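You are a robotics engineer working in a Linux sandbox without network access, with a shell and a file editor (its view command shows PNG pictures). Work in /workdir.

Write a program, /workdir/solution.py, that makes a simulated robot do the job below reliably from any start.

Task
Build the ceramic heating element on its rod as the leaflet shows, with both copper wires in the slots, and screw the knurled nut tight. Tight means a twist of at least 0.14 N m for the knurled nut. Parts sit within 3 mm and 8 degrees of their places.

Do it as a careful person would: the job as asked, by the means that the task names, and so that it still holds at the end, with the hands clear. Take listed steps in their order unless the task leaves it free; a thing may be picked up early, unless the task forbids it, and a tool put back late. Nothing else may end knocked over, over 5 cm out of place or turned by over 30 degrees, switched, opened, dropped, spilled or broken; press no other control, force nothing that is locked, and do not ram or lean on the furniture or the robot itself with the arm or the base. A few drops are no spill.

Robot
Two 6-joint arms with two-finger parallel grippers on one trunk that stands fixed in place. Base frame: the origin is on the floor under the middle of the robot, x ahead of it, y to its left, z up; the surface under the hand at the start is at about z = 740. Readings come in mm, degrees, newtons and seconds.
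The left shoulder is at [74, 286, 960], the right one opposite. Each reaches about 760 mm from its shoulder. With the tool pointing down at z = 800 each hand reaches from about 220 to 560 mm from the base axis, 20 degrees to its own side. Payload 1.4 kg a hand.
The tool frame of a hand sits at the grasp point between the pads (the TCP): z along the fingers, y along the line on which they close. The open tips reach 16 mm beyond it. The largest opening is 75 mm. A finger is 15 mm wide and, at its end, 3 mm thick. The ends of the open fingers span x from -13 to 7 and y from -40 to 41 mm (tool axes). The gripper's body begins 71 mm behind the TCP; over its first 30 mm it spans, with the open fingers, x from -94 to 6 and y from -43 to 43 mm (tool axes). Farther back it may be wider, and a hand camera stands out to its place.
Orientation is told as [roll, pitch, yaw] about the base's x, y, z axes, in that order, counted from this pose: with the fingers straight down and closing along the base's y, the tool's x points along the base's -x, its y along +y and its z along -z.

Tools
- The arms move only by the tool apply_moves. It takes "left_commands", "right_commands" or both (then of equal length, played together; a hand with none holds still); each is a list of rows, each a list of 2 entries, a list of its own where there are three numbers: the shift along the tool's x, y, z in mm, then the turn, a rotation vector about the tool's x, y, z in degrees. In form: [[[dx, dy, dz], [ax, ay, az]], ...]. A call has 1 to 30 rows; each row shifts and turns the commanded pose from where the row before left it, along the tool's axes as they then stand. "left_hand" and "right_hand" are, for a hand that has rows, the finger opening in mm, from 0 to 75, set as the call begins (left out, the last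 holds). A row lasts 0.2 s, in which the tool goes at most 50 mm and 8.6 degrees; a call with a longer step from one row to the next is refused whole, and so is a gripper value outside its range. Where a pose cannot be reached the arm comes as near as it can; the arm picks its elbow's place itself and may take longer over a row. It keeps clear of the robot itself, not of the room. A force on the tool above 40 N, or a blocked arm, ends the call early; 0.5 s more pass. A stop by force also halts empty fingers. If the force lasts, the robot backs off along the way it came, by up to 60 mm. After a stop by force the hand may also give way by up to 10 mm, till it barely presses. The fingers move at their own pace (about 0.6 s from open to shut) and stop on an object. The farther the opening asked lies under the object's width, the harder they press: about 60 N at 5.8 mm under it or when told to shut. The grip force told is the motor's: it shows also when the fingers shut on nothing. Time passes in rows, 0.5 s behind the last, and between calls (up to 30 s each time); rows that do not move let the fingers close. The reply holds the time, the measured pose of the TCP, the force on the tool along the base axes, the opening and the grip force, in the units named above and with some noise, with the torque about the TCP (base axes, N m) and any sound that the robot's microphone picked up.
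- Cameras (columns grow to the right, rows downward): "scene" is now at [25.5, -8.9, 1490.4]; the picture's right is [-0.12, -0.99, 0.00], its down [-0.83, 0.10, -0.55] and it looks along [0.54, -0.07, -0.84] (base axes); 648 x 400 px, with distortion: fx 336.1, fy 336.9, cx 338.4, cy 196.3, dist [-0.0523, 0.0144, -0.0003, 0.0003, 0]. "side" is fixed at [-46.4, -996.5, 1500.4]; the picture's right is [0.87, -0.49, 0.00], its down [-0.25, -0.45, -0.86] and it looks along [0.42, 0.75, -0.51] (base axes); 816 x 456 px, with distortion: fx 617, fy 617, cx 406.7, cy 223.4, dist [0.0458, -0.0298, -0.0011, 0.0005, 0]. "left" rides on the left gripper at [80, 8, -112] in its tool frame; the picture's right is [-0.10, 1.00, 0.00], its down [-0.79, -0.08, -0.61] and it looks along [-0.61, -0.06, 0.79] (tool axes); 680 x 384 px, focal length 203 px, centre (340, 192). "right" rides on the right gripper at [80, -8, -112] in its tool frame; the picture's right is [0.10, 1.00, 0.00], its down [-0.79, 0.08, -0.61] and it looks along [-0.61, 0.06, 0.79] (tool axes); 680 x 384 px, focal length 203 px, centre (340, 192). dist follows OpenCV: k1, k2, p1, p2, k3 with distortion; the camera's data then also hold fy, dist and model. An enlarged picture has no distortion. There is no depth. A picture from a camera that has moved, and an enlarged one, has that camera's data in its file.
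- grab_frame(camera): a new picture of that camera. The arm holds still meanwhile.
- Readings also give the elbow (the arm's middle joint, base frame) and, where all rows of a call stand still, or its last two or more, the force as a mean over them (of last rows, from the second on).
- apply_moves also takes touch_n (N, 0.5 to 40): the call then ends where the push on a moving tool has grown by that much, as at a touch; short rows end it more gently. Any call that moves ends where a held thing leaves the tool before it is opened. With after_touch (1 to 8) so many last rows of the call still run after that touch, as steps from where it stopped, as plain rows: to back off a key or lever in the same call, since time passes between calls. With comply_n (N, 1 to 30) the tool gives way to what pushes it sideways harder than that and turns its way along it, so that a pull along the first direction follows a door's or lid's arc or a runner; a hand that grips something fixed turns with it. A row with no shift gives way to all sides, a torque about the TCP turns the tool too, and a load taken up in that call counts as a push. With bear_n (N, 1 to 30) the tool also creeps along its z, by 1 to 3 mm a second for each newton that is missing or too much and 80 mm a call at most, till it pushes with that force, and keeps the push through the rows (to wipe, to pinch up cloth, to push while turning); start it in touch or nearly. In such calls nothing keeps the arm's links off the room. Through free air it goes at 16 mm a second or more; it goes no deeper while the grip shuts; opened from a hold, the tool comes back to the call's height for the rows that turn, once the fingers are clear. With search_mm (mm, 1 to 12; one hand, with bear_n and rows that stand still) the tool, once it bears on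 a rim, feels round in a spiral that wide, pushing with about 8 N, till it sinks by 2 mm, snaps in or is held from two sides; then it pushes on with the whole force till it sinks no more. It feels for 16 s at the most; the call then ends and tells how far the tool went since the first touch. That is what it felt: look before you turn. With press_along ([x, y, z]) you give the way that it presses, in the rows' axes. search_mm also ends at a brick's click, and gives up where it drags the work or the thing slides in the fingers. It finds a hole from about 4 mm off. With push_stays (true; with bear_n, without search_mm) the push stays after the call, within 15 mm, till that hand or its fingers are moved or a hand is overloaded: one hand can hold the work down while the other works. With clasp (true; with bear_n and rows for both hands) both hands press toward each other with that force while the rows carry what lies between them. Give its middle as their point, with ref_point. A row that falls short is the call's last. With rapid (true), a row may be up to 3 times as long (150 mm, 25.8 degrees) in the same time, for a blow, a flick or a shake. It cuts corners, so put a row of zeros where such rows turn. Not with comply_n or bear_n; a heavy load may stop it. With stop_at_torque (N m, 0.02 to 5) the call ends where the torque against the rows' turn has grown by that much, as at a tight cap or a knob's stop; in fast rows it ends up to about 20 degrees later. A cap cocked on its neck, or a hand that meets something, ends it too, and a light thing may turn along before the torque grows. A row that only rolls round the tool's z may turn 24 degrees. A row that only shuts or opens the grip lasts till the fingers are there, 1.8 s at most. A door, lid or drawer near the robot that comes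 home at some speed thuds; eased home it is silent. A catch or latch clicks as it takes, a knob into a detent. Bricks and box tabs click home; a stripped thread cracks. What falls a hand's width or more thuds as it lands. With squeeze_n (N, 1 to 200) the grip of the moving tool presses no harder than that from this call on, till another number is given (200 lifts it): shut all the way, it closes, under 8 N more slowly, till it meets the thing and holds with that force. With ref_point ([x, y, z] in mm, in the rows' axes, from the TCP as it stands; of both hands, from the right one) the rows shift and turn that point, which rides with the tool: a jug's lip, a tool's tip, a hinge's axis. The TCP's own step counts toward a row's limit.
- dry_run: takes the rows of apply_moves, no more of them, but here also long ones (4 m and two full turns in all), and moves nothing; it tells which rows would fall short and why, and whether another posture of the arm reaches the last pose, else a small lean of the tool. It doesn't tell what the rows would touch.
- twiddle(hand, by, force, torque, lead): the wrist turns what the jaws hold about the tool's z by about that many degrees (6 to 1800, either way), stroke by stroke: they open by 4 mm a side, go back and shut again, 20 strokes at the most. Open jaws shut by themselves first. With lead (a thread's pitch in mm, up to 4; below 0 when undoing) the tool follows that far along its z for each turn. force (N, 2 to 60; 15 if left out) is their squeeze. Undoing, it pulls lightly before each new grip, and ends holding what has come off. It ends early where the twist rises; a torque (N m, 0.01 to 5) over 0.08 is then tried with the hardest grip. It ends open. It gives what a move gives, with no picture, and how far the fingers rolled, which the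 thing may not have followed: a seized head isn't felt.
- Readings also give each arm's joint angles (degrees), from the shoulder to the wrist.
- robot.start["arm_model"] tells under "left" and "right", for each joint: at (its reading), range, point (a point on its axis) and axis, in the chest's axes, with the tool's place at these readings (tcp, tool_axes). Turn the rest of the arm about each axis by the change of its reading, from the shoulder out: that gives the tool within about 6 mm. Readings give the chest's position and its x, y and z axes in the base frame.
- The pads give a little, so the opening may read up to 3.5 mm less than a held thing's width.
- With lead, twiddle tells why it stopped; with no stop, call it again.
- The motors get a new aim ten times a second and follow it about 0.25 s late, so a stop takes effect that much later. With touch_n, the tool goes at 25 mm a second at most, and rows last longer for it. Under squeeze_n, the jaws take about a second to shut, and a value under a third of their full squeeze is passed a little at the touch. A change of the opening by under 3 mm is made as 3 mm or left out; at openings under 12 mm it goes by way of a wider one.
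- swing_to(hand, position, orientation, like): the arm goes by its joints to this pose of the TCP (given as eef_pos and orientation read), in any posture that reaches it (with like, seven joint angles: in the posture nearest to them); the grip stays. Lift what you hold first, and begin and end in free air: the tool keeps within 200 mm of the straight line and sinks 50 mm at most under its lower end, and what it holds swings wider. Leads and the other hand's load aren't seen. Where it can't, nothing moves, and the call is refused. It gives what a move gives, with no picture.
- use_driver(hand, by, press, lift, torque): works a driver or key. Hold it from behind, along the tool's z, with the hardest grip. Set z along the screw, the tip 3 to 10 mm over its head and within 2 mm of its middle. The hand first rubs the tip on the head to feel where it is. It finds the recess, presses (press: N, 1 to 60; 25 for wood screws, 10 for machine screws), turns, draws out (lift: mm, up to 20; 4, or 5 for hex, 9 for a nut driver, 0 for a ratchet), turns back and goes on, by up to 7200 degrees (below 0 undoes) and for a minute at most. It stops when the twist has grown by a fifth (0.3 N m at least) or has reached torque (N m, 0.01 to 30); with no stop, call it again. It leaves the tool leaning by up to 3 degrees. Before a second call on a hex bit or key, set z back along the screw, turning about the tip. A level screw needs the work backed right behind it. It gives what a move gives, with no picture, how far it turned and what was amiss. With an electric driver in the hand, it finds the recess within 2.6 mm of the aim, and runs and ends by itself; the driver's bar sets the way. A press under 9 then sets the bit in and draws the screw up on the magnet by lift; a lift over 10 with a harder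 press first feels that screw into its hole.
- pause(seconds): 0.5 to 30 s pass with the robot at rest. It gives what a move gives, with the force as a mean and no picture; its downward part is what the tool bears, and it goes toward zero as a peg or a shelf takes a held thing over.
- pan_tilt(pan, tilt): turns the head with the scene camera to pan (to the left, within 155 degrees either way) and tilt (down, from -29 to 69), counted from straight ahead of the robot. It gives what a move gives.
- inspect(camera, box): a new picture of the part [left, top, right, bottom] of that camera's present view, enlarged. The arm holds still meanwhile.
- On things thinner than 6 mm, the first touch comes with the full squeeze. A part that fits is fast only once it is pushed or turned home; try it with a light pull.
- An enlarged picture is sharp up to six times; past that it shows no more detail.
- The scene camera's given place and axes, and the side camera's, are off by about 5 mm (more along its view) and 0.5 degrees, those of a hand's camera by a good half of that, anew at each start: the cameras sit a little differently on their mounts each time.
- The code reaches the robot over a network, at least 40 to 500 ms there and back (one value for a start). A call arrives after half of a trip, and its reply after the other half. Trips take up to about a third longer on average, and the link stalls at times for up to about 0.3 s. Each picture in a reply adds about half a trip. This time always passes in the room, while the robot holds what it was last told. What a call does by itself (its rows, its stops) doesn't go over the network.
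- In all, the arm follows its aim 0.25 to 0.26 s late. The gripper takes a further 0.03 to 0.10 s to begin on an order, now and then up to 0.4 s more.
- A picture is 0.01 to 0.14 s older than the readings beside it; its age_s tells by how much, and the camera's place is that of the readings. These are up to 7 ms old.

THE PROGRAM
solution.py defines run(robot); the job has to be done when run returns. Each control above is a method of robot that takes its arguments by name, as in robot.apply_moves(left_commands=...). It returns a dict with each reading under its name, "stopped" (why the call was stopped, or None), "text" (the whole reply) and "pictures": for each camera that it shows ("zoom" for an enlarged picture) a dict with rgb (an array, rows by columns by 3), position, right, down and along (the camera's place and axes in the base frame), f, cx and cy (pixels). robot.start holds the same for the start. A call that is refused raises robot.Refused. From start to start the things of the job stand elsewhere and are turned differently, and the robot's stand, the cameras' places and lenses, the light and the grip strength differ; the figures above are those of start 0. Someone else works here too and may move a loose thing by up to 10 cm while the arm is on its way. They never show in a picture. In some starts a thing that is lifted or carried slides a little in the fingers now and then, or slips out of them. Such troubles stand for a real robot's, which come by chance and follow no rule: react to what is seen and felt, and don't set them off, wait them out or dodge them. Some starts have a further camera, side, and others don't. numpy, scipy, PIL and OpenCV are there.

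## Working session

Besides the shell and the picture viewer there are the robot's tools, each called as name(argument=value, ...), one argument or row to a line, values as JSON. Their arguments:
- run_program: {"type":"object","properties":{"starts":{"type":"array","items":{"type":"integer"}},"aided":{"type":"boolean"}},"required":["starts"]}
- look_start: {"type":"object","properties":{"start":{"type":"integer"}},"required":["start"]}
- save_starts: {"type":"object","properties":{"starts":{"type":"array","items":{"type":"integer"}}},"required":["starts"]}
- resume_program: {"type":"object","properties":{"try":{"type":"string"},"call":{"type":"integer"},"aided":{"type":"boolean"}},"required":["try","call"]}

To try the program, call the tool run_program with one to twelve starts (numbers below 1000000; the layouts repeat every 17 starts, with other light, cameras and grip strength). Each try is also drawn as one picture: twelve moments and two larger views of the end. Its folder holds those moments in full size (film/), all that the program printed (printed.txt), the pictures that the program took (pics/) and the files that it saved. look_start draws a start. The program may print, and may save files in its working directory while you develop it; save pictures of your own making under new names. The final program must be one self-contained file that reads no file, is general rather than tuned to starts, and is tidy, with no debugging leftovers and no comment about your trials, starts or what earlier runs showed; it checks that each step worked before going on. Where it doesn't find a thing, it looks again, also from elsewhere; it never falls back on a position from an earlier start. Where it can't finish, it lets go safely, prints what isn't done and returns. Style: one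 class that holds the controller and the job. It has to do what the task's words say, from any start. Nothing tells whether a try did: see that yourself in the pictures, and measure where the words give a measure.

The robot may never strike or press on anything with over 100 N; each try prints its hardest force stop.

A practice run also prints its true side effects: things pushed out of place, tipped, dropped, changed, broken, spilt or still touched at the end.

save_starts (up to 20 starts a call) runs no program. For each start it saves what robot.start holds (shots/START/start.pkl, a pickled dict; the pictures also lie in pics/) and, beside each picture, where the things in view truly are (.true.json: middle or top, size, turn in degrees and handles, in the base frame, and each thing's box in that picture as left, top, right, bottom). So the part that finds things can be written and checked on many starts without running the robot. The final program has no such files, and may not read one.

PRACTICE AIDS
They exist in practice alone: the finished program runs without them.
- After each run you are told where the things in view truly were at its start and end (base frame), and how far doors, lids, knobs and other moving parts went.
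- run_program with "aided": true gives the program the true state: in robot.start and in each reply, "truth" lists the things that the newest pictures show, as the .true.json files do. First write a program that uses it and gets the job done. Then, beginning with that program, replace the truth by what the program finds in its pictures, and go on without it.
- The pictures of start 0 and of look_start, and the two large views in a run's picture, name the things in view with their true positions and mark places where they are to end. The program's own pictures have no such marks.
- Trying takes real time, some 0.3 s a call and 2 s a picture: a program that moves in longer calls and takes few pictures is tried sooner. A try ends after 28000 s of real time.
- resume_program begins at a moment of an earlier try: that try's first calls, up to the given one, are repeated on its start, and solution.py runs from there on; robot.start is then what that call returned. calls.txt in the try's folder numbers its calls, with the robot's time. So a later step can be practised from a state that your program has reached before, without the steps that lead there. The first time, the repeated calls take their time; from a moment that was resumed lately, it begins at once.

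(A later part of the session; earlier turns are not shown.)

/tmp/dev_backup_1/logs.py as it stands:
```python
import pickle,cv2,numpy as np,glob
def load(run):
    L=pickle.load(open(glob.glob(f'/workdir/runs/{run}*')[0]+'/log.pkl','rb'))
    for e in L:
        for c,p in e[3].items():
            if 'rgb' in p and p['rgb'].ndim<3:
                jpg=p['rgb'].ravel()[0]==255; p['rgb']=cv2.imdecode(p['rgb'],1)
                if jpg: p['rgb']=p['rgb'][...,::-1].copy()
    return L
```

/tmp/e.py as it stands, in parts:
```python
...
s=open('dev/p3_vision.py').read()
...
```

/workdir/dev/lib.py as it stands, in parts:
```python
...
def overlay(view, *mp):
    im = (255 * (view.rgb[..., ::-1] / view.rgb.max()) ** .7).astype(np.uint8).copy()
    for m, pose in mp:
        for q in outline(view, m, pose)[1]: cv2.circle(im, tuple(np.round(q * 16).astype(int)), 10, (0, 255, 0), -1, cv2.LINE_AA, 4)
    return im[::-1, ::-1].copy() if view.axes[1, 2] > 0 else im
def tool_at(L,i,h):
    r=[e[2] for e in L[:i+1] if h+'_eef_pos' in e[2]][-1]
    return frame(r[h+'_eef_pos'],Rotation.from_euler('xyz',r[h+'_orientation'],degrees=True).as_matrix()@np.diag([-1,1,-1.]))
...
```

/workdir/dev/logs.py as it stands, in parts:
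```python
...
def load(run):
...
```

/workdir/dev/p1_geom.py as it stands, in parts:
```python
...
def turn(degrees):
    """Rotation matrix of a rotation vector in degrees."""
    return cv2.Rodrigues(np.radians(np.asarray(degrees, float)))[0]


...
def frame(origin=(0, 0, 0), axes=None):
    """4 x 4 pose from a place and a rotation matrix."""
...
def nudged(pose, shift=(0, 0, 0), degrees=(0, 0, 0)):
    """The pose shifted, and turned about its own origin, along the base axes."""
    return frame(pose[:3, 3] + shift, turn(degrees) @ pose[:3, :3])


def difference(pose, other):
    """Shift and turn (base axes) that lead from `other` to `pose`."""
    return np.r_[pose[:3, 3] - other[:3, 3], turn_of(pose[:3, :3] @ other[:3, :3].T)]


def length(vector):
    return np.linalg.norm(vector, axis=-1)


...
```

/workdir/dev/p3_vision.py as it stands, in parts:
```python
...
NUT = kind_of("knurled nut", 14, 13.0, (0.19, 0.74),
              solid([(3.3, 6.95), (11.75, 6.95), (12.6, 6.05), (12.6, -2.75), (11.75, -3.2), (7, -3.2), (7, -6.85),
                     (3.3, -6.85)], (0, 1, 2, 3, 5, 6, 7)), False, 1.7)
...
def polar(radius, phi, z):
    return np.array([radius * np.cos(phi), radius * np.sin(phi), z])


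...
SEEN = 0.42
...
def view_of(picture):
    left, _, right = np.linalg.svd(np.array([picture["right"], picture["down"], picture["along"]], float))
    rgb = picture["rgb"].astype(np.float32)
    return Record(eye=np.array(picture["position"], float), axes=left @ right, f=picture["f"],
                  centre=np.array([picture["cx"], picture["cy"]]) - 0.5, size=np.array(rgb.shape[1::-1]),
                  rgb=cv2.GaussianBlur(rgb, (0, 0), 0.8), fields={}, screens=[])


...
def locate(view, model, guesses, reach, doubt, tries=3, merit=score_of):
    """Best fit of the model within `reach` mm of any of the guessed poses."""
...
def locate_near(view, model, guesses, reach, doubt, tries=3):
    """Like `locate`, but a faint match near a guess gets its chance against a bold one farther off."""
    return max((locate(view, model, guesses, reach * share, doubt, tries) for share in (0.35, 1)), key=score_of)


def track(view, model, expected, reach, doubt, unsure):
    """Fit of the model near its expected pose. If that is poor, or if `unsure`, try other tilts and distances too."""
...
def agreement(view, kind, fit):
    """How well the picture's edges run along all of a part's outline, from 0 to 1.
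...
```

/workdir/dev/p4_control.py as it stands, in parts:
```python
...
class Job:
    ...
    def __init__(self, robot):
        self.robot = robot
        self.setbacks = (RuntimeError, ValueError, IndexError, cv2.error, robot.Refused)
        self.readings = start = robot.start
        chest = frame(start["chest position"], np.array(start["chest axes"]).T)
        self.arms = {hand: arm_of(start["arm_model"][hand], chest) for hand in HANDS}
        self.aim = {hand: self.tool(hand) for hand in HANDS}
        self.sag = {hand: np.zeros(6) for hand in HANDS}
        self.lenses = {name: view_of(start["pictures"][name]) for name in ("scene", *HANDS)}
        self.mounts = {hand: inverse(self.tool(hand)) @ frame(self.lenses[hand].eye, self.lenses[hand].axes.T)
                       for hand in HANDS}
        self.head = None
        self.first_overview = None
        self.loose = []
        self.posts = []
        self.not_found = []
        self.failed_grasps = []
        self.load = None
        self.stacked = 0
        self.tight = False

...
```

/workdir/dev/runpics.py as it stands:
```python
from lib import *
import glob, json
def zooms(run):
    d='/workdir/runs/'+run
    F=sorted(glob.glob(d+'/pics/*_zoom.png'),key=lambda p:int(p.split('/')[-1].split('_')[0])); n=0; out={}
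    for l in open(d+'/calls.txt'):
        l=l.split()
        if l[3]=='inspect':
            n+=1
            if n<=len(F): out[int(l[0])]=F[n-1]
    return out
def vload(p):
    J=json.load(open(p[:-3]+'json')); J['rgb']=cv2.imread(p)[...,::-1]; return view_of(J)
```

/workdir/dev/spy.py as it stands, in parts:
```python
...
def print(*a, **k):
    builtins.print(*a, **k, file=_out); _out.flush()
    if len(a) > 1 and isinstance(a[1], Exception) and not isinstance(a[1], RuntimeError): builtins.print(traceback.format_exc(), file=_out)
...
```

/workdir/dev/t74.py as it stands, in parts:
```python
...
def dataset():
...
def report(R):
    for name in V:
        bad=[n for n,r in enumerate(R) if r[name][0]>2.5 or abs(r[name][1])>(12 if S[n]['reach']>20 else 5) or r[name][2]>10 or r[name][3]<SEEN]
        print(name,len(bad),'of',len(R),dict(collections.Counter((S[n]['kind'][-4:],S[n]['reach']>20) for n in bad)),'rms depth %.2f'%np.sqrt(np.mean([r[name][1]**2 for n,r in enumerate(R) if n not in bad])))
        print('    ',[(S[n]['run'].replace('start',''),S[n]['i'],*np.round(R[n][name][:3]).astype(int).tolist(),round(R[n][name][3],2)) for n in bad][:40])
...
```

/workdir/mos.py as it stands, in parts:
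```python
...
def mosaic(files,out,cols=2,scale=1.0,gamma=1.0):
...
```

```bash
cd /workdir && cat dev/p5_survey.py dev/p7_nut.py dev/p9_run.py; cat dev/t74.py
```

```text
    # ------------------------------------------------------------ finding the kit

    def face_table(self):
        """Take both hands out of the scene camera's way."""
        for hand in HANDS:
            self.park(hand)

    def find_head(self):
        """The head stands in the middle of the kit's board, with its wires along the board."""
        self.face_table()
        for pan, tilt in ((0, 55), (0, 45), (20, 55), (-20, 55)):
            self.call("pan_tilt", pan=pan, tilt=tilt)
            self.lenses["scene"] = view_of(self.call("grab_frame", camera="scene")["pictures"]["scene"])
            board = find_board(self.look("scene", MAP.mean((0, 1)) + UP * TABLE_HEIGHT, 800))
            if board.score > 0.13:
                self.head = nudged(board.pose, UP * HEAD_HEIGHT)
                return
        raise RuntimeError("the kit's board is not in sight")

    def calibrate(self, hand):
        """Let the hand's camera look at its own fingertips, to learn how far it sits off its given place."""
        shifts = []
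        for opening in (64, 52, 40, 58, 46):
            self.fingers(hand, opening)
            view = self.look(hand, place(self.tool(hand), GRIP_POINTS[0]), 58)
            guesses = [view.tool, nudged(view.tool, 3 * view.axes[2])]
            fit = locate(view, fingertips(self.gap(hand)), guesses, 15, (20, 1, 30), 6)
            if fit.score > 0.5:
                shift = place(inverse(view.tool), fit.pose[:3, 3])
                if any(length(shift - earlier) < 1.5 for earlier in shifts):
                    self.arms[hand].squint += shift
                    self.mounts[hand] = nudged(self.mounts[hand], -shift)
                    return
                shifts.append(shift)

    def align(self, hand):
        """Let the hand's camera look at the bare rod, to learn how far the arm's readings are off."""
        self.park(other(hand))
        for aside in (15, 30, 0):
            yaw = heading(self.head[:3, 1]) - aside * SIDE[hand]
            self.travel(hand, frame(self.head[:3, 3] + polar(-80, np.radians(yaw), 30), tool_axes(yaw, 35)))
            self.calibrate(hand)
            self.fingers(hand, 75)
            fit = self.sight_rod(hand, self.head, 45)
            if fit.score > SEEN:
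                self.shift_arm(hand, self.head[:3, 3] - fit.pose[:3, 3])
                return

    def survey(self, wanted):
        """Find the loose parts. While the wanted kind does not show, look from other places too."""
        self.face_table()
        self.loose = []
        middle = self.head[:3, 3] - UP * HEAD_HEIGHT
        overview = self.look("scene", middle, 800)
        leads = self.search("scene", overview, changed_spots(overview, self.first_overview or overview))
        if self.first_overview is None:
            self.first_overview = overview
            self.mark_posts()
        for (back, aside), hand in product(((130, 190), (60, 110)), HANDS):
            if self.known(wanted):
                return
            self.park(other(hand))
            spot = self.head[:3, 3] + [-back, aside * SIDE[hand], 70]
            lookout = frame(spot, tool_axes(heading(middle - spot) / 2, 10))
            self.travel(hand, self.raised(hand, lookout, spot[2]), 75)
            leads += self.search(hand, self.look(hand, middle, 2000), [])
        if not self.known(wanted):
            self.loose += sorted((part for part in leads if part.kind is wanted), key=score_of)[-1:]

    def known(self, kind):
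        return [part for part in self.loose if part.kind is kind]

    def missing(self, kind):
        """How many parts of this kind are neither on the rod nor known on the table."""
        return sum(due is kind for due in ORDER[self.stacked:]) - len(self.known(kind))

    def is_taken(self, spot, margin):
        """Whether the head or a known part stands at this spot."""
        things = [(self.head, 22), *((part.pose, part.kind.radius) for part in self.loose)]
        return any(length(pose[:2, 3] - spot[:2]) < radius + margin for pose, radius in things)

    def search(self, camera, overview, changed):
        """Look closely at the changed spots, then at the round ones, until no part is missing.

        Gives the leads: fits that are too poor to count while there may be better ones.
        """
        views, doubtful = [], []
        margin = 6 if camera == "scene" else 25
        stack = place(self.head, np.outer(np.linspace(bare_rod(self.stacked), HEAD_HEIGHT, 20), -UP))
        changed = [spot for spot in changed if self.elbow_room(spot) > -40]
        for spot in changed + [spot for spot in round_spots(overview) if self.elbow_room(spot) > -10 - margin]:
            kinds = [kind for kind in KINDS if self.missing(kind) > 0]
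            hidden = length(np.cross(stack - overview.eye, unit(spot - overview.eye))).min() < 16 + margin
            if hidden or not kinds or self.is_taken(spot, margin):
                continue
            if not any(shows(view, spot, 42) for view in views):
                views.append(balanced(self.look(camera, spot, 180), self.head))
            view = next((view for view in views if shows(view, spot, 42)), views[-1])
            fits = [recognise(view, kind, spot, 24) for kind in kinds if has_tint(view, kind, spot, 20)]
            if not fits:
                continue
            part = max(fits, key=score_of)
            self.note_fit(view, part, spot)
            part.pose, part.camera = self.at_rest(part.kind, part.pose, view.eye), camera
            middle = part.pose[:3, 3]
            if self.is_taken(middle, margin) or self.elbow_room(middle) < -15:
                continue
            part.score -= 0.15 * min(2, sum(earlier.camera == camera and length(earlier.pose[:3, 3] - middle) < 30
                                            for earlier in self.not_found))
            (self.loose if part.score > SURE else doubtful).append(part)
            part.score += 0.15 * any(length(np.cross(new - view.eye, unit(middle - view.eye))) < 10 for new in changed)
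        for part in sorted(doubtful, key=score_of, reverse=True):
            if part.score > 0.48 and self.missing(part.kind) > 0 and not self.is_taken(part.pose[:3, 3], margin):
                self.loose.append(part)
        return [part for part in doubtful if part.score > 0.3 and not self.is_taken(part.pose[:3, 3], margin)]

    def note_fit(self, *a): pass

    def at_rest(self, kind, pose, eye):
        """The pose moved along the line of sight until the part rests on the board, a post or the table."""
        pose = levelled(kind, pose)
        sight, high = pose[:3, 3] - eye, extent(kind, pose)[1]
        on_table, on_board, on_post = (nudged(pose, sight * (TABLE_HEIGHT + ground + high - pose[2, 3]) / sight[2])
                                       for ground in (0, BOARD[2], BOARD[2] + POST_HEIGHT))
        beyond = (np.abs(place(inverse(self.head), on_board[:3, 3])[:2]) - BOARD[:2]).max()
        if beyond > (-15 if 0.2 < abs(pose[2, 2]) < 0.99 else 3):
            return on_table
        return on_post if any(length(post[:2] - on_post[:2, 3]) < 8 for post in self.posts) else on_board

    def mark_posts(self):
        """The disc and the washer wait on low posts."""
        for part in self.loose:
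            if part.kind is DISC or part.kind is WASHER:
                sight = part.pose[:3, 3] - self.lenses["scene"].eye
                part.pose = nudged(part.pose, sight * POST_HEIGHT / sight[2])
                self.posts.append(part.pose[:3, 3])

    def is_on_rod(self, kind):
        """Whether the scene camera shows the part in the next place on the rod."""
        self.face_table()
        seat = self.head @ frame(UP * (kind.height / 2 - bare_rod(self.stacked) + 4 * (kind is NUT)))
        view = balanced(self.look("scene", seat[:3, 3], 150), self.head)
        view.screens = [(partial(inside, head_model(bare_rod(self.stacked))[0]), self.head)]
        fit = best_stance(view, kind, seat, (0,), 22)
        offset = length(np.cross(fit.pose[:3, 3] - seat[:3, 3], unit(seat[:3, 3] - view.eye)))
        self.note_seat(view, fit, seat, offset)
        return fit.score > 0.27 and offset < 8.5 and abs(fit.pose[2, 2]) > 0.9

    def note_seat(self, *a): pass

    # ------------------------------------------------------------ screwing the nut down

    def sight_nut(self, hand):
        """How far the open hand is from its place round the nut, and the gap that is left under the nut."""
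        fit = self.find(hand, NUT, self.tool(hand) @ inverse(NUT_HOLD), 12, 70, (5, 3))
        seated = (NUT.height + DISC.height) / 2 + WASHER.height
        disc = locate(fit.view, COVERED_DISC, [fit.pose @ frame(-UP * (seated + 3))], 6, (5, 2))
        error = difference(fit.view.tool @ inverse(NUT_HOLD), fit.pose) * [1, 1, 1, 1, 1, 0]
        return Record(pose=fit.pose, error=error, gap=place(inverse(disc.pose), fit.pose[:3, 3])[2] - seated)

    def arc_to(self, hand, end):
        """Tool poses that swing the hand round the nut to `end`, a commanded pose of the nut."""
        return [pose @ NUT_HOLD for pose in route([self.aim[hand] @ inverse(NUT_HOLD), end], 30)]

    def twist(self, hand):
        return self.readings[hand + "_moment"][2]

    def feel_twist(self, hand, end, friction):
        """Turn the nut in small steps until it resists enough. Gives the twist that was reached."""
        self.fingers(hand, 0, squeeze_n=50)
        start, share, most = self.aim[hand] @ inverse(NUT_HOLD), 0.0, 0.0
        way = difference(end, start)
        while share < 0.99 and most <= TIGHT_TWIST:
            share += (2 if most > TIGHT_TWIST / 2 else 4) / NUT_STROKE
            self.lead(hand, [nudged(start, way[:3] * share, way[3:] * share) @ NUT_HOLD] * 2)
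            most = max(most, self.twist(hand) - friction)
        return most

    def tighten(self):
        """Screw the nut down stroke by stroke, letting go in between, until it is seated and tight."""
        tip = self.head[:3, 3]
        hand = min(HANDS, key=lambda side: length(tip - self.arms[side].points[0]))
        nut = frame(tip - 3 * UP) @ spin(self.outward(hand, tip) + NUT_STROKE / 2)
        self.park(other(hand))
        self.travel(hand, nudged(nut @ NUT_HOLD, 45 * UP), 46)
        nut = self.find(hand, NUT, nut, 24, 85, (20, 5)).pose
        self.move(hand, nudged(nut @ NUT_HOLD, 35 * UP), nudged(nut @ NUT_HOLD, 12 * UP), pace=10)
        self.settle(hand, nut @ NUT_HOLD, 2, 2)
        start = self.aim[hand] @ inverse(NUT_HOLD)
        end = start @ spin(-NUT_STROKE)
        self.lead(hand, self.arc_to(hand, end))
        frictions, gaps, stopped, twist = [self.twist(hand)], [], None, 0.0
        for _ in range(60):
            seen = self.sight_nut(hand)
            gaps.append(seen.gap)
            if twist > TIGHT_TWIST and -1.5 < seen.gap < 2.2:
                print(f"The nut is seated and withstands a twist of {twist:.2f} N m.")
                self.tight = True
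                self.withdraw(hand)
                return
            stalled = len(gaps) > 6 and gaps[-7] - gaps[-1] < 0.5
            if len(gaps) > 14 and gaps[-15] - gaps[-1] < 0.5:
                break
            if not stopped and twist < TIGHT_TWIST:
                end = nudged(end, -0.7 * seen.error[:3], -0.5 * seen.error[3:])
            start = self.return_to(hand, start)
            if stopped or stalled or seen.gap < 1.2:
                stopped, twist = None, self.feel_twist(hand, end, np.median(frictions))
            else:
                self.fingers(hand, 0, squeeze_n=20)
                stopped, twist = self.follow(hand, self.arc_to(hand, end), stop_at_torque=0.2), 0.0
                frictions.append(self.twist(hand))
            self.fingers(hand, 46)
        raise RuntimeError("the nut does not get tight")

    def return_to(self, hand, start):
        """Swing the open hand back round the nut and centre it there. Gives a better `start` for the next time."""
        self.lead(hand, self.arc_to(hand, start))
        seen = self.sight_nut(hand)
        if length(seen.error[:2]) > 3.5 or abs(seen.error[2]) > 2.5:
            self.settle(hand, seen.pose @ NUT_HOLD, 2, 1.8)
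        return nudged(start, -0.7 * seen.error[:3], -0.5 * seen.error[3:])

    # ------------------------------------------------------------ the job

    def let_go(self):
        """Get the hands up out of the work, and put down what they hold."""
        tip = self.head[:3, 3]
        self.call("pause", seconds=1)
        if not self.holds_load():
            self.load = None
        for hand in HANDS:
            if self.load is None or self.load.hand != hand:
                self.follow(hand, [self.aim[hand]], np.clip(self.gap(hand), 50, 75))
            here = self.tool(hand)[:3, 3]
            height = tip[2] + 35 if length(here[:2] - tip[:2]) < 50 else TABLE_HEIGHT + 80
            if here[2] < height:
                self.follow(hand, route([self.aim[hand], nudged(self.aim[hand], UP * (height - here[2]))], 10))
        if self.load is not None:
            self.set_down()

    def step(self):
        """Try the next step of the leaflet, and see whether it worked."""
        stage = self.stacked
        if self.load is not None:
            self.let_go()
        try:
            if stage < len(ORDER):
                self.mount(ORDER[stage])
            else:
                self.tighten()
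        except self.setbacks as setback:
            print("Setback:", setback)
            self.let_go()
        self.stacked = min(stage, len(ORDER) - 1)
        if self.is_on_rod(ORDER[self.stacked]):
            self.stacked += 1
        else:
            self.loose, self.tight = [], False

    def work(self):
        self.find_head()
        self.survey(ORDER[0])
        for hand in HANDS:
            self.align(hand)
        attempts = [0] * (len(ORDER) + 1)
        while not self.tight and attempts[self.stacked] < ATTEMPTS:
            attempts[self.stacked] += 1
            try:
                self.step()
            except self.setbacks as setback:
                print("Setback:", setback)

    def stand_clear(self):
        """Leave nothing in the fingers, and take the hands out of the work."""
        if self.holds_load():
            hand, kind = self.load.hand, self.load.kind
            self.lower(hand, self.tool(hand)[2, 3] - TABLE_HEIGHT, 10)
            self.release(hand, 2 * kind.radius + 14)
        self.face_table()

    def report(self):
        if self.tight:
            print("The element is built and its nut is tight.")
        else:
            undone = [f"put on the {kind.name}" for kind in ORDER[self.stacked:]] + ["tighten the nut"]
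            print("Not done: " + ", ".join(undone) + ".")


def run(robot):
    job = Job(robot)
    for phase in (job.work, job.stand_clear):
        try:
            phase()
        except job.setbacks as problem:
            print("Stopped:", problem)
    job.report()
from runpics import *
import lib,pickle,sys,collections
from multiprocessing import Pool
cv2.setNumThreads(1)
K={k.name[-6:]:k for k in KINDS}
def vof(s): return vload(s['file']) if 'file' in s else view_of(dict(s['pic'],rgb=cv2.imdecode(s['pic']['rgb'],1)[...,::-1]))
BAL=[0]
def sweep2(view, model, pose, reach, shrink=2):
    _, pixels, normals = outline(view, model, pose)
    if len(pixels) < 20:
        return Record(pose=pose, score=0.0)
    margin = int(reach * view.f / length(pose[:3, 3] - view.eye) / shrink) + 1
    cells = np.round(pixels / shrink).astype(int)
    low, high = cells.min(0), cells.max(0) + 1
    field = np.pad(edge_field(view, shrink), ((margin, margin), (margin, margin), (0, 0)))
    pattern = np.zeros((*(high - low)[::-1], field.shape[2]), np.float32)
    layers = np.c_[doubled(normals), np.ones(len(cells))][:, :field.shape[2]]
    w=1-BAL[0]*doubled(normals)@doubled(normals).mean(0)
    np.add.at(pattern, tuple((cells - low).T[::-1]), layers *w[:,None]/ w.sum())
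    window = field[low[1]:high[1] + 2 * margin, low[0]:high[0] + 2 * margin]
    _, score, _, at = cv2.minMaxLoc(cv2.matchTemplate(window, pattern, cv2.TM_CCORR))
    aim = ray(view, project(view, pose[:3, 3]) + (np.array(at) - margin) * shrink)
    about_eye = frame(view.eye, swing(pose[:3, 3] - view.eye, aim)) @ frame(-view.eye)
    return Record(pose=about_eye @ pose, score=score)
lib.sweep=sweep2
def base(v,kind,g,s,bal=0,merit=None,doubt=None):
    BAL[0]=bal
    reach,d={30:(30,(20,5)),24:(24,(20,5)),12:(12,(5,3))}.get(s['reach'],(8,(5,2)))
    if s['held']: d=(5,4,.1 if kind is WASHER else 3)
    return locate(v,kind.model,[g],reach,doubt or d,3,merit or score_of)
def ag(v,kind): return lambda f:f.score+agreement(v,kind,f)
def near(v,kind,g,s,k): 
    sig=20 if s['reach']>20 else 5
    return lambda f:f.score+agreement(v,kind,f)-k*(length(f.pose[:3,3]-g[:3,3])/sig)**2
V={'now':base,'bal':lambda v,k,g,s:base(v,k,g,s,1),'bal+ag':lambda v,k,g,s:base(v,k,g,s,1,ag(v,k)),
   'bal+near':lambda v,k,g,s:base(v,k,g,s,1,near(v,k,g,s,.03))}
def one(n):
    s=S[n]; kind=K[s['kind']]; v=vof(s); r=np.random.default_rng(n); far=s['reach']>20
    g=nudged(s['pose'],r.normal(0,8 if far else 1.6,3),r.normal(0,3.5 if far else 1,3))
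    sight=unit(s['pose'][:3,3]-v.eye); out={}
    if s['held'] and kind is WASHER: g=nudged(g,-sight*(sight@(g-s['pose'])[:3,3]))
    for name,fn in V.items():
        f=fn(v,kind,g,s); d=f.pose[:3,3]-s['pose'][:3,3]
        out[name]=(length(np.cross(d,sight)),d@sight,angle(f.pose[:3,2],s['pose'][:3,2]),f.score)
    return out
def special():
    Z=zooms('050_start366'); X=[]
    for c in (341,370,430,502):
        v=vload(Z[c]); f=locate(v,NUT.model,[frame([451,-230,746],swing(UP,np.array([-.09,-.84,.54])))],8,(5,3))
        X+=[dict(run='050_366',i=c,kind='ed nut',reach=30,held=False,file=Z[c],pose=f.pose,truth=())]*6
    return X
def dataset():
    S=pickle.load(open('/workdir/data/sights.pkl','rb'))
    S=[s for s in S if not(s['run']=='051_start366' and 414<s['i']<440)]
    for s in pickle.load(open('/workdir/data/sights0.pkl','rb')):
        if s['run']=='051_start366' and s['i'] in (417,423,431):
            good=[q for q in S if q['run']=='051_start366' and q['i']==410][0]; good=dict(pose=nudged(good['pose'],[1.2,-.3,2])); v=vof(s)
            f=locate(v,NUT.model,[good['pose']],8,(5,2,1)); S+=[dict(s,pose=f.pose,run='051_366')]*6
            print(s['i'],f.score,agreement(v,NUT,f),difference(f.pose,good['pose']))
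    return S+special()
def report(R):
    for name in V:
        bad=[n for n,r in enumerate(R) if r[name][0]>2.5 or abs(r[name][1])>(12 if S[n]['reach']>20 else 5) or r[name][2]>10 or r[name][3]<SEEN]
        print(name,len(bad),'of',len(R),dict(collections.Counter((S[n]['kind'][-4:],S[n]['reach']>20) for n in bad)),'rms depth %.2f'%np.sqrt(np.mean([r[name][1]**2 for n,r in enumerate(R) if n not in bad])))
        print('    ',[(S[n]['run'].replace('start',''),S[n]['i'],*np.round(R[n][name][:3]).astype(int).tolist(),round(R[n][name][3],2)) for n in bad][:40])
if __name__=='__main__':
    S=dataset()
    with Pool(2) as P: R=P.map(one,range(len(S)),20)
    report(R)
```

```bash
cd /workdir && cat dev/spy.py && cat dev/logs.py && cat dev/ov.py && ls runs/052_start366 | head -30 && head -60 runs/052_start366/out.txt; cat dev/nutonly.py
```

```text
# ================================================================ development harness
import pickle, builtins, time, traceback
np.set_printoptions(precision=2, suppress=True, linewidth=220)
_out = open('out.txt', 'w')
def print(*a, **k):
    builtins.print(*a, **k, file=_out); _out.flush()
    if len(a) > 1 and isinstance(a[1], Exception) and not isinstance(a[1], RuntimeError): builtins.print(traceback.format_exc(), file=_out)
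LOG = []; TRUTH = {}; CUR = Record(t=0)
class Spy:
    def __init__(s, robot):
        s._r = robot; s.start = robot.start; s.Refused = robot.Refused; s.note('start', {}, robot.start)
    def note(s, name, k, r):
        LOG.append((name, k, {a: b for a, b in r.items() if a != 'pictures'},
                    {c: {a: (b if a != 'rgb' else cv2.imencode('.jpg', b[..., ::-1], [1, 96, cv2.IMWRITE_JPEG_SAMPLING_FACTOR, cv2.IMWRITE_JPEG_SAMPLING_FACTOR_444])[1]) for a, b in p.items()} for c, p in r.get('pictures', {}).items()}))
        CUR.t = r.get('t', CUR.t)
        if r.get('stopped'): print('  !! stopped', len(LOG) - 1, name, r['stopped'])
        txt = r.get('text', '')
        for line in txt.split('\n'):
            if 'sound' in line.lower() or 'hear' in line.lower(): print('  !! sound', len(LOG) - 1, line)
        for n in {t['name'] for t in r.get('truth', [])}: TRUTH[n] = [t for t in r['truth'] if t['name'] == n]
    def __getattr__(s, name):
        def f(**k):
            r = getattr(s._r, name)(**k); s.note(name, k, r); return r
        return f
def truth(name, near=None):
    L = TRUTH.get(name, [])
    if near is not None and L: L = [min(L, key=lambda t: length(np.array(t['centre']) - near))]
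    return [(*map(int, t['centre']), int(t['yaw']), t['tilt']) for t in L]
def overlay(view, *mp):
    im = (255 * (view.rgb[..., ::-1] / view.rgb.max()) ** .7).astype(np.uint8).copy()
    for m, pose in mp:
        for q in outline(view, m, pose)[1]: cv2.circle(im, tuple(np.round(q * 16).astype(int)), 10, (0, 255, 0), -1, cv2.LINE_AA, 4)
    return im[::-1, ::-1].copy() if view.axes[1, 2] > 0 else im
def pic(name, view, *mp): cv2.imwrite(f'v{len(LOG) - 1:04d}_{name}.jpg', overlay(view, *mp))
def say(*a): print(f'[{len(LOG) - 1} {CUR.t:.0f}s]', *a)
def save(): pickle.dump(LOG, open('log.pkl', 'wb'))
class Dev(Job):
    def show(s,h,tag=''):
        r=s.readings; say(tag,h[0],s.tool(h)[:3,3],'err',difference(s.tool(h),s.aim[h]),'F',r[h+'_force'],'M',r[h+'_moment'],'gap',r[h+'_finger_gap'],r[h+'_finger_force'])
    def look(s,*a):
        s.view=super().look(*a); return s.view
    def note_sight(s,hand,kind,expected,reach,view,f):
        pic(kind.name[-4:].strip(),view,(kind.model,f.pose))
        say('sight',hand[0],kind.name[-6:],reach,'sc %.2f ag %.2f'%(f.score,sweep(view,kind.model,f.pose,0,1).score),difference(keep_turn(kind,f.pose,expected),expected).round(1),'grip',place(inverse(view.tool),f.pose[:3,3]).round(1),'gap',s.gap(hand),truth(kind.name,f.pose[:3,3]))
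    def note_rod(s,view,model,fit):
        pic('rod',view,(model,fit.pose)); say('  rod fit',round(fit.score,2),difference(fit.pose,s.head).round(1))
    def note_fit(s,view,part,spot):
        if part.score>.4: pic('fit'+part.kind.name[-3:],view,(part.kind.model,part.pose)); say('  found',part.kind.name,round(part.score,2),part.pose[:3,3].round(),'tilt',round(angle(part.pose[:3,2],UP)),truth(part.kind.name,part.pose[:3,3]))
    def note_seat(s,view,fit,seat,offset):
        pic('seat',view,(fit.kind.model,fit.pose)); say('SEAT',fit.kind.name,round(fit.score,2),'off',round(offset,1),difference(fit.pose,seat).round(1),truth(fit.kind.name,seat[:3,3]),truth('element head'))
    def shift_arm(s,hand,d):
        super().shift_arm(hand,d); say('ALIGN',hand,d.round(1),s.arms[hand].offset.round(1))
    def calibrate(s,h):
        n=len(LOG); super().calibrate(h); say('CALIB',h,len(LOG)-n,s.arms[h].squint.round(1))
    def survey(s,k):
        super().survey(k); say('SURVEY',[(p.kind.name[-4:],*p.pose[:3,3].round().astype(int).tolist()) for p in s.loose])
    def sight_tip(s,hand,*a):
        h=super().sight_tip(hand,*a)
        P=s.view.tool@s.load.grip; T=truth(s.load.kind.name,P[:3,3]); TH=truth('element head')
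        rel=s.head[:3,:3]@place(inverse(h),P[:3,3]); z=heading(s.tool(hand)[:3,2])
        say('  tip moved',difference(h,a[0])[:3].round(1),*(('az',round(z),'err(fwd,left,up)',(turn([0,0,-z])@(rel-(np.array(T[0][:3])-TH[0][:3]-[0,0,81]))).round(1),TH[0]) if T and TH else ()))
        return h
    def enter(s,head):
        ok=super().enter(head); say('ENTER',s.load.kind.name,ok,s.underside(head).round(1)); return ok
    def lower(s,hand,*a):
        ok=super().lower(hand,*a); say('  lower',np.round(a,1),ok,s.tool(hand)[:3,3].round(1),'lag',round(s.tool(hand)[2,3]-s.aim[hand][2,3],1),s.readings[hand+'_force']); return ok
    def twist_load(s,d):
        say('  twist load',d); super().twist_load(d)
    def set_down(s):
        say('SET DOWN'); super().set_down()
    def settle(s,hand,*a):
        n=len(LOG); ok=super().settle(hand,*a); say('  settle',len(LOG)-n,ok,difference(s.tool(hand),a[0]).round(1)); return ok
    def choose_plan(s,kind):
        t=time.time(); p=super().choose_plan(kind); T=p.tool
        say('PLAN',kind.name,p.lie[:3,3].round(),p.hand,'direct' if p.direct else 'REGRASP','yaw',round(heading(T[:3,2])),'lean',round(angle(T[:3,2],-UP)),'cost',round(p.cost,1),(inverse(T)@p.lie)[:3,3].round(),round(time.time()-t,1)); return p
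    def sight_nut(s,hand):
        n=super().sight_nut(hand); say('  nut',n.error.round(1),'gap',round(n.gap,2),'Mz',s.twist(hand)); return n
    def feel_twist(s,hand,end,fr):
        n=len(LOG); t=super().feel_twist(hand,end,fr); say('TWIST',round(t,2),'friction',fr,[e[2][hand+'_moment'][2] for e in LOG[n:]]); return t
    def step(s):
        s.snap(); say('STEP',s.stacked); super().step()
    def snap(s):
        d={k:v for k,v in s.__dict__.items() if k not in('robot','view','setbacks')}
        d['readings']={k:v for k,v in d['readings'].items() if k!='pictures'}
        d['lenses']={k:Record(**{a:b for a,b in v.__dict__.items() if a!='rgb'}) for k,v in d['lenses'].items()}
        if s.first_overview: d['first_overview']=Record(**dict(s.first_overview.__dict__,rgb=cv2.imencode('.jpg',s.first_overview.rgb.round().astype(np.uint8),[1,95])[1]))
        pickle.dump(d,open(f'state_{len(LOG)-1:04d}.pkl','wb'))
    def fingerpic(s,h,tag,span=55):
        T=s.tool(h); v=s.look(h,place(T,[3,0,10]),span); im=(255*(v.rgb[...,::-1]/v.rgb.max())**.6).astype(np.uint8).copy()
        cv2.imwrite(f'v{len(LOG)-1:04d}_{tag}.jpg',im[::-1,::-1]); return v
def restored(robot,blob):
    import base64,zlib
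    s=Dev.__new__(Dev); s.__dict__.update(pickle.loads(zlib.decompress(base64.b64decode(blob)))); s.robot=Spy(robot); s.setbacks=(RuntimeError,ValueError,IndexError,cv2.error,robot.Refused)
    K={k.name:k for k in ORDER}
    if s.first_overview: s.first_overview.rgb=cv2.imdecode(s.first_overview.rgb,1).astype(np.float32)
    for p in s.loose+s.not_found+[f.part for f in s.failed_grasps]+[s.load]*bool(s.load): p.kind=K[p.kind.name]
    return s
def finish(s,f):
    try: f()
    except Exception: print(traceback.format_exc())
    s.report(); say('END'); save()
import pickle,cv2,numpy as np,glob
def load(run):
    L=pickle.load(open(sorted(glob.glob(f'/workdir/runs/{run}*'))[0]+'/log.pkl','rb'))
    for e in L:
        for c,p in e[3].items():
            if 'rgb' in p and p['rgb'].ndim<3:
                jpg=p['rgb'].ravel()[0]==255; p['rgb']=cv2.imdecode(p['rgb'],1)
                if jpg: p['rgb']=p['rgb'][...,::-1].copy()
    return L
import sys,cv2,glob; sys.path.insert(0,'/workdir')
from mos import mosaic
ims=[]
for a in sys.argv[3:]:
    if '_' in a: run=a; continue
    for p in glob.glob(f'/workdir/runs/{run}/v{int(a):04d}*')[:1]:
        im=cv2.imread(p); cv2.putText(im,run[9:]+':'+a,(4,24),0,.75,(0,255,255),2); ims.append(im)
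mosaic(ims,'/workdir/pics/m1.png',int(sys.argv[1]),float(sys.argv[2]))
calls.txt
film
film.png
log.pkl
out.txt
pics
printed.txt
solution.py
state_0036.pkl
state_0069.pkl
state_0176.pkl
state_0220.pkl
v0007_fither.jpg
v0008_fitbin.jpg
v0009_fitnut.jpg
v0010_fitbin.jpg
v0010_fitcer.jpg
v0010_fitisc.jpg
v0011_fitbin.jpg
v0012_fitbin.jpg
v0014_fitbin.jpg
v0017_fitbin.jpg
v0018_fitbin.jpg
v0019_fitbin.jpg
v0020_fitbin.jpg
v0021_fitbin.jpg
v0028_rod.jpg
v0036_rod.jpg
v0039_nut.jpg
v0042_nut.jpg
[7 5s]   found thick washer 0.81 [467. -67. 764.] tilt 1 [(460, -60, 763, -90, 0)]
[8 5s]   found wound bobbin 0.65 [637. -71. 760.] tilt 2 [(622, -62, 766, 75, 0)]
[9 5s]   found knurled nut 0.76 [ 463. -234.  764.] tilt 33 [(466, -231, 749, -84, 32)]
[10 5s]   found wound bobbin 0.78 [410. 135. 764.] tilt 0 [(401, 139, 766, 95, 0)]
[10 5s]   found wound bobbin 0.62 [644.  32. 773.] tilt 0 [(639, 39, 766, 137, 0)]
[10 5s]   found end disc 0.62 [ 559. -169.  766.] tilt 2 [(550, -160, 767, -90, 0)]
[10 5s]   found cold spacer 0.72 [422. 199. 766.] tilt 0 [(415, 204, 763, 168, 0)]
[10 5s]   found wound bobbin 0.71 [627. -70. 772.] tilt 1 [(622, -62, 766, 75, 0)]
[11 5s]   found wound bobbin 0.4 [ 617. -215.  752.] tilt 73 [(622, -62, 766, 75, 0)]
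[11 5s]   found wound bobbin 0.44 [ 407. -208.  767.] tilt 74 [(622, -62, 766, 75, 0)]
[12 5s]   found wound bobbin 0.71 [628. -70. 770.] tilt 1 [(622, -62, 766, 75, 0)]
[14 5s]   found wound bobbin 0.58 [656.  32. 758.] tilt 1 [(639, 39, 766, 137, 0)]
[17 5s]   found wound bobbin 0.47 [534.  34. 754.] tilt 88 [(639, 39, 766, 137, 0)]
[17 5s]   found wound bobbin 0.46 [421. 140. 770.] tilt 57 [(401, 139, 766, 95, 0)]
[18 5s]   found wound bobbin 0.57 [426. 140. 748.] tilt 29 [(401, 139, 766, 95, 0)]
[19 5s]   found wound bobbin 0.59 [650. -72. 747.] tilt 4 [(622, -62, 766, 75, 0)]
[20 5s]   found wound bobbin 0.43 [511.  33. 777.] tilt 92 [(639, 39, 766, 137, 0)]
[21 5s]   found wound bobbin 0.7 [619. -69. 782.] tilt 0 [(622, -62, 766, 75, 0)]
[21 5s]   found wound bobbin 0.44 [ 404. -207.  773.] tilt 74 [(622, -62, 766, 75, 0)]
[21 5s]   found wound bobbin 0.47 [549.  34. 751.] tilt 89 [(639, 39, 766, 137, 0)]
[21 5s] SURVEY [('sher', 467, -67, 763), (' nut', 470, -238, 753), ('bbin', 409, 134, 766), ('acer', 424, 200, 763), ('bbin', 632, -70, 766), ('disc', 558, -169, 767), ('bbin', 650, 32, 766)]
[26 121s] CALIB left 4 [-1.1  0.3 -2.2]
[28 123s]   rod fit 0.82 [-2.   6.1 -3.7  1.3  3.   0. ]
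[28 123s] ALIGN left [ 2.  -6.1  3.7] [ 2.  -6.1  3.7]
[34 134s] CALIB right 4 [ 1.4  0.8 -2.2]
[36 135s]   rod fit 0.64 [  2.1  -8.7 -14.1  -2.1   2.4  -0.3]
[36 135s] ALIGN right [-2.1  8.7 14.1] [-2.1  8.7 14.1]
[36 135s] STEP 6
[37 135s] PLAN knurled nut [ 470. -238.  753.] right direct yaw -77 lean 24 cost 1.4 [ 4.  0. 11.] 1.1
[39 141s] sight r ed nut 30 sc 0.67 ag 0.65 [-7.3  8.4  6.5 -2.3  1.9  1.4] grip [30.3 -8.6 49.3] gap 46.0 [(466, -231, 749, -84, 32)]
[41 146s]   settle 1 True [-0.8  0.5 -0.2 -0.   0.2  0.1]
[42 146s] sight r ed nut 8 sc 0.63 ag 0.53 [ 1.8  0.3  1.  -0.5 -0.   0. ] grip [14.8  3.  34.3] gap 46.0 [(466, -231, 749, -84, 32)]
[45 156s]   settle 3 True [-0.2 -0.1 -0.2 -0.   0.  -0. ]
[46 156s] sight r ed nut 8 sc 0.59 ag 0.45 [ 3.4 -7.7 -4.8  0.2  0.1  0. ] grip [-0.6  2.7 18.7] gap 46.0 [(466, -231, 749, -84, 32)]
[53 182s]   settle 7 True [ 1.2 -0.1  2.7 -0.1 -0.3  0.1]
[54 182s] sight r ed nut 8 sc 0.66 ag 0.44 [ 1.   0.7 -0.3 -0.3 -0.2 -0.1] grip [ 6.6 -0.  13.3] gap 46.0 [(466, -231, 749, -84, 32)]
[61 209s]   settle 7 False [ 0.3 -0.3  2.9  0.1 -0.1  0.1]
[62 209s] sight r ed nut 8 sc 0.60 ag 0.43 [-1.2  0.1 -0.2 -0.3 -0.2 -0.1] grip [ 6.3 -1.5 13.5] gap 46.0 [(466, -231, 749, -84, 32)]
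  !! stopped 63 apply_moves stopped in row 1 (right hand): the held thing left the tool; the commanded pose is now the measured one
Setback: stopped in row 1 (right hand): the held thing left the tool; the commanded pose is now the measured one
[69 222s] SEAT knurled nut -0.1 off 24.9 [ -7.1 -22.8  -7.1 -10.8 -11.8  -0.9] [(441, -230, 752, -31, 90)] [(520, 50, 833, -90, 0)]
[69 222s] STEP 6
[117 247s]   found knurled nut 0.4 [686. -65. 782.] tilt 7 [(441, -230, 752, -31, 90)]
[148 274s] SURVEY [(' nut', 446, -238, 753)]
[149 274s] PLAN knurled nut [ 446. -238.  753.] right REGRASP yaw 98 lean 12 cost 24.8 [ 2.  0. 15.] 1.9
[151 285s] sight r ed nut 30 sc 0.61 ag 0.70 [-12.5  14.7  12.4  -3.9   2.4  -0.9] grip [ 4.7 21.5 57.7] gap 45.0 [(441, -230, 752, -31, 90)]
[156 299s]   settle 4 True [-1.3  0.1 -2.3  0.1  0.4 -0.1]
[157 299s] sight r ed nut 8 sc 0.49 ag 0.61 [ 1.6 -0.9 -0.2 -0.8  0.5 -0.3] grip [ 3.3 -3.3 39.8] gap 45.0 [(441, -230, 752, -31, 90)]
[159 305s]   settle 2 True [ 1.  -0.3  1.  -0.1 -0.2 -0.2]
[160 305s] sight r ed nut 8 sc 0.55 ag 0.66 [ 2.4  0.5  1.2  0.3 -0.2  0. ] grip [ 0.9 -0.6 14.6] gap 45.0 [(441, -230, 752, -31, 90)]
[163 310s] sight r ed nut 8 sc 0.56 ag 0.59 [-0.4  0.1  0.2 -0.2  0.  -0.8] grip [ 1.  -0.1 14.5] gap 23.2 [(435, -230, 798, -33, 89)]
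[163 310s] SET DOWN
[171 321s]   lower [30.2  6. ] False [ 465.4 -176.9  789.8] lag 14.0 [-0.6, 0.0, 5.8]
[176 328s] SEAT knurled nut -0.15 off 22.0 [-10.3 -17.   -9.4   7.5   5.6  -0.9] [(469, -183, 764, -88, 90)] [(520, 50, 833, -90, 0)]
[176 328s] STEP 6
[178 328s]   found knurled nut 0.54 [ 476. -192.  764.] tilt 90 [(469, -183, 764, -88, 90)]
[190 328s]   found knurled nut 0.54 [ 475. -191.  766.] tilt 90 [(469, -183, 764, -88, 90)]
[194 328s] SURVEY [(' nut', 475, -191, 765)]
[195 328s] PLAN knurled nut [ 475. -191.  765.] left REGRASP yaw -8 lean 55 cost 7.9 [ 3. -0. 13.] 4.0
[197 348s] sight l ed nut 30 sc 0.63 ag 0.64 [-2.8  1.7  5.5 -0.   2.1 -0.1] grip [27.6 -4.4 36.3] gap 46.0 [(469, -183, 764, -88, 90)]
class Done(BaseException): pass
class NutOnly(Dev):
    def step(s):
        s.stacked=6; super().step()
    def thread(s):
        say('GOT',s.load.grip[:3,3].round(1),round(angle(s.load.grip[:3,2],-UP)),truth('knurled nut')); raise Done
def run(robot):
    s=NutOnly(Spy(robot))
    try: finish(s,s.work)
    except Done: save()
```

```bash
cd /workdir/dev && grep -n "sight r\|sight l" ../runs/052_start1046/out.txt | head -8; cat > t80.py <<'E'
from lib import *
import pickle
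def seq(run,calls,hand):
    L=load(run); st=sorted(glob.glob(f'/workdir/runs/{run}/state_*.pkl'))[0]; d=pickle.load(open(st,'rb'))
    arm=d['arms'][hand]; pose=[p for p in d['loose'] if p.kind.name==NUT.name][0].pose
    V=[]
    for c in calls:
        v=view_of(L[c][3]['zoom']); v.eye+=arm.offset-tool_at(L,c,hand)[:3,:3]@arm.squint; V.append(v)
    return pose,V
if __name__=='__main__':
  ims=[]
  for run,calls in (('052_start366',(39,42,46)),('052_start1046',(29,32,37))):
    pose,V=seq(run,calls,'right')
    f=track(V[0],NUT.model,pose,30,(20,5),True); print(run,f.score,f.pose[:3,3])
    f=track(V[1],NUT.model,f.pose,8,(5,2,1.2),False); print(f.score,f.pose[:3,3]); ims.append(overlay(V[1],(NUT.model,f.pose)))
    ims.append(overlay(V[2],(NUT.model,f.pose)))
    n=locate_near(V[2],NUT.model,[f.pose],8,(5,2,1.2)); print('narrow',n.score,agreement(V[2],NUT,n),difference(n.pose,f.pose)); ims.append(overlay(V[2],(NUT.model,n.pose)))
    n=track(V[2],NUT.model,f.pose,8,(5,2,1.2),False); print('track',n.score,agreement(V[2],NUT,n),difference(n.pose,f.pose)); ims.append(overlay(V[2],(NUT.model,n.pose)))
  mosaic(ims,'/workdir/pics/m1.png',4,.7)
E
OMP_NUM_THREADS=1 python3 t80.py
```

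```text
17:[29 38s] sight r ed nut 30 sc 0.67 ag 0.57 [-10.2   5.5   6.7  -2.2   2.    1.4] grip [ 28.8 -10.8  47.1] gap 46.0 [(466, -231, 749, -84, 32)]
19:[32 43s] sight r ed nut 8 sc 0.55 ag 0.48 [ 1.7  0.1  1.  -0.4 -0.1 -0. ] grip [15.   0.9 34.5] gap 46.0 [(466, -231, 749, -84, 32)]
21:[37 55s] sight r ed nut 8 sc 0.58 ag 0.40 [ 3.6 -5.9 -4.7  0.4  0.2  0.1] grip [ 0.6  2.8 19.6] gap 46.0 [(466, -231, 749, -84, 32)]
23:[45 80s] sight r ed nut 8 sc 0.52 ag 0.39 [-1.2 -0.5  0.1  0.2  0.2  0.1] grip [ 4.9 -4.5 13.4] gap 46.0 [(466, -231, 749, -84, 32)]
31:[58 98s] sight r ed nut 30 sc 0.61 ag 0.55 [-9.7  6.2 12.8 -2.5  3.2  0. ] grip [38.3 -9.8 38.1] gap 47.6 [(452, -233, 747, -83, 0)]
33:[64 112s] sight r ed nut 8 sc 0.54 ag 0.54 [ 1.8  0.1  2.1 -0.2 -0.1  0. ] grip [16.7  3.5 28.6] gap 47.6 [(452, -233, 747, -83, 0)]
35:[66 115s] sight r ed nut 8 sc 0.54 ag 0.54 [-0.3  0.1  0.4 -0.   0.1 -0. ] grip [19.6  1.5 31.5] gap 47.6 [(452, -233, 747, -83, 0)]
37:[69 120s] sight r ed nut 8 sc 0.51 ag 0.46 [ 1.2  0.9 -0.3  0.1 -0.1 -0. ] grip [ 5.8  0.6 15.8] gap 47.6 [(452, -233, 747, -83, 0)]
052_start366 0.6747675956642816 [ 462.71 -229.61  759.48]
0.6307206031240055 [ 464.52 -229.37  760.37]
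narrow 0.42285353167289796 0.1589580867193997 [ 1.77  0.92  0.11  0.45 -0.19  0.73]
track 0.6121621790716185 0.1782036353698466 [ 3.41 -7.73 -4.88  0.44 -0.29  0.69]
052_start1046 0.6614985311213123 [ 462.2  -224.56  759.79]
0.5603808346106323 [ 463.83 -224.33  760.82]
narrow 0.4636119133018886 0.1297185198958521 [ 1.5   1.29 -0.61  0.94  0.09  0.64]
track 0.6026606554299391 0.17649069625237765 [ 2.91 -6.59 -5.07  0.63  0.01  0.36]
```

View /workdir/pics/m1.png

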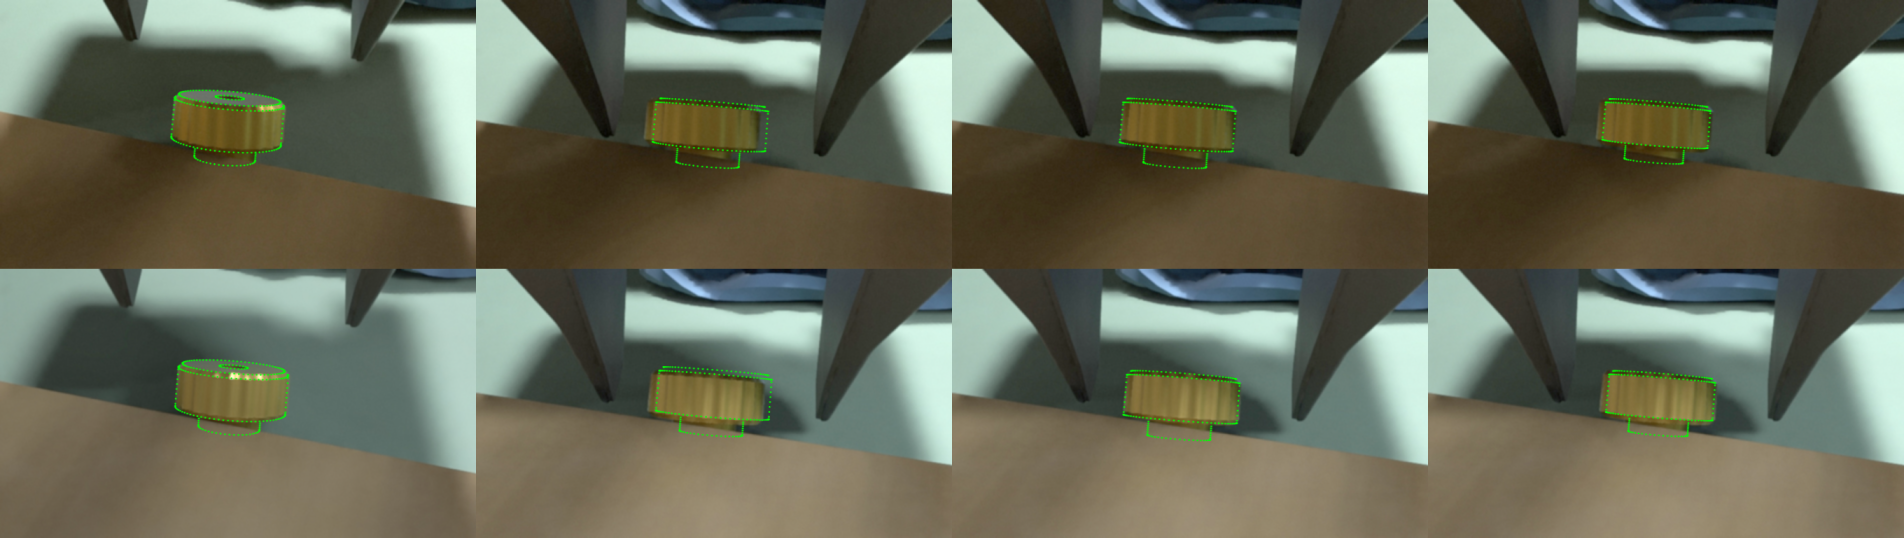

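```bash
cd /workdir/dev && cat > t81.py <<'E'
import t74,lib
orig=t74.sweep
from t74 import *
from t80 import seq
lib.sweep=orig
def variant(mode):
    def fn(view,kind,expected,s):
        model=kind.model; reach,doubt=8,(5,2,1.2)
        fit = locate_near(view, model, [expected], reach, doubt)
        if fit.score > SEEN + 0.08: return fit
        tilted = [expected @ frame(axes=turn(polar(2 * doubt[1], phi, 0))) for phi in np.radians(range(0, 360, 60))]
        if mode=='free' or mode=='late' and fit.score<SEEN-.1: doubt=doubt[:2]
        wider = locate(view, model, [expected, *tilted], reach, doubt, 8)
        f= wider if wider.score > fit.score + 0.1 * (fit.score > SEEN) else fit
        if mode in('lenient','late') and length(difference(f.pose,expected)[:3])<4: f.score+=.1
        return f
    return fn
V.clear(); V.update({m:variant(m) for m in ('free','tight','lenient','late')})
if __name__=='__main__':
    S=[s for s in dataset() if s['reach']==8 and not s['held']]
    for run,calls in (('052_start366',(39,42,46)),('052_start1046',(29,32,37))):
        pose,W=seq(run,calls,'right'); L=pickle.load(open(f'/workdir/runs/{run}/log.pkl','rb'))
        f=track(W[0],NUT.model,pose,30,(20,5),True); f=track(W[1],NUT.model,f.pose,8,(5,2,1.2),False); n=locate_near(W[2],NUT.model,[f.pose],8,(5,2,1.2))
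        pic=L[calls[2]][3]['zoom']
        S+=[dict(run=run,i=calls[2],kind='ed nut',reach=8,held=False,pic=pic,pose=nudged(n.pose,np.array(pic['position'])-W[2].eye),truth=())]*6
    t74.S=S=S+S
    with Pool(2) as P: R=P.map(one,range(len(S)),20)
    report(R)
E
time OMP_NUM_THREADS=1 python3 t81.py
```

```text
417 0.5860897305049002 0.2913273363306319 [ 2.11  0.77  0.05 -0.57 -0.84  0.61]
423 0.4987861121967338 0.17320983149536967 [ 2.59  0.95 -0.35  0.14 -0.37  0.94]
431 0.5453381516233203 0.31015783193046625 [ 1.83  0.97 -0.06 -0.44 -0.47  0.64]
free 14 of 740 {(' nut', False): 14} rms depth 0.91
     [('051_366', 423, 1, 8, 0, 0.6), ('051_366', 423, 1, 8, 0, 0.59), ('051_366', 423, 1, 8, 0, 0.61), ('052_366', 46, 1, 10, 0, 0.62), ('052_366', 46, 1, 10, 0, 0.61), ('052_366', 46, 1, 10, 0, 0.59), ('052_366', 46, 1, 10, 0, 0.6), ('052_1046', 37, 1, 9, 0, 0.59), ('052_1046', 37, 1, 9, 0, 0.58), ('052_1046', 37, 1, 9, 0, 0.6), ('052_366', 46, 1, 10, 1, 0.61), ('052_366', 46, 1, 10, 0, 0.62), ('052_1046', 37, 1, 9, 0, 0.6), ('052_1046', 37, 1, 9, 0, 0.6)]
tight 1 of 740 {(' nut', False): 1} rms depth 0.90
     [('031_252', 431, 0, 2, 2, 0.4)]
lenient 0 of 740 {} rms depth 0.91
     []
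late 0 of 740 {} rms depth 0.91
     []
real	1m2.289s
user	1m52.212s
sys	0m0.445s
```

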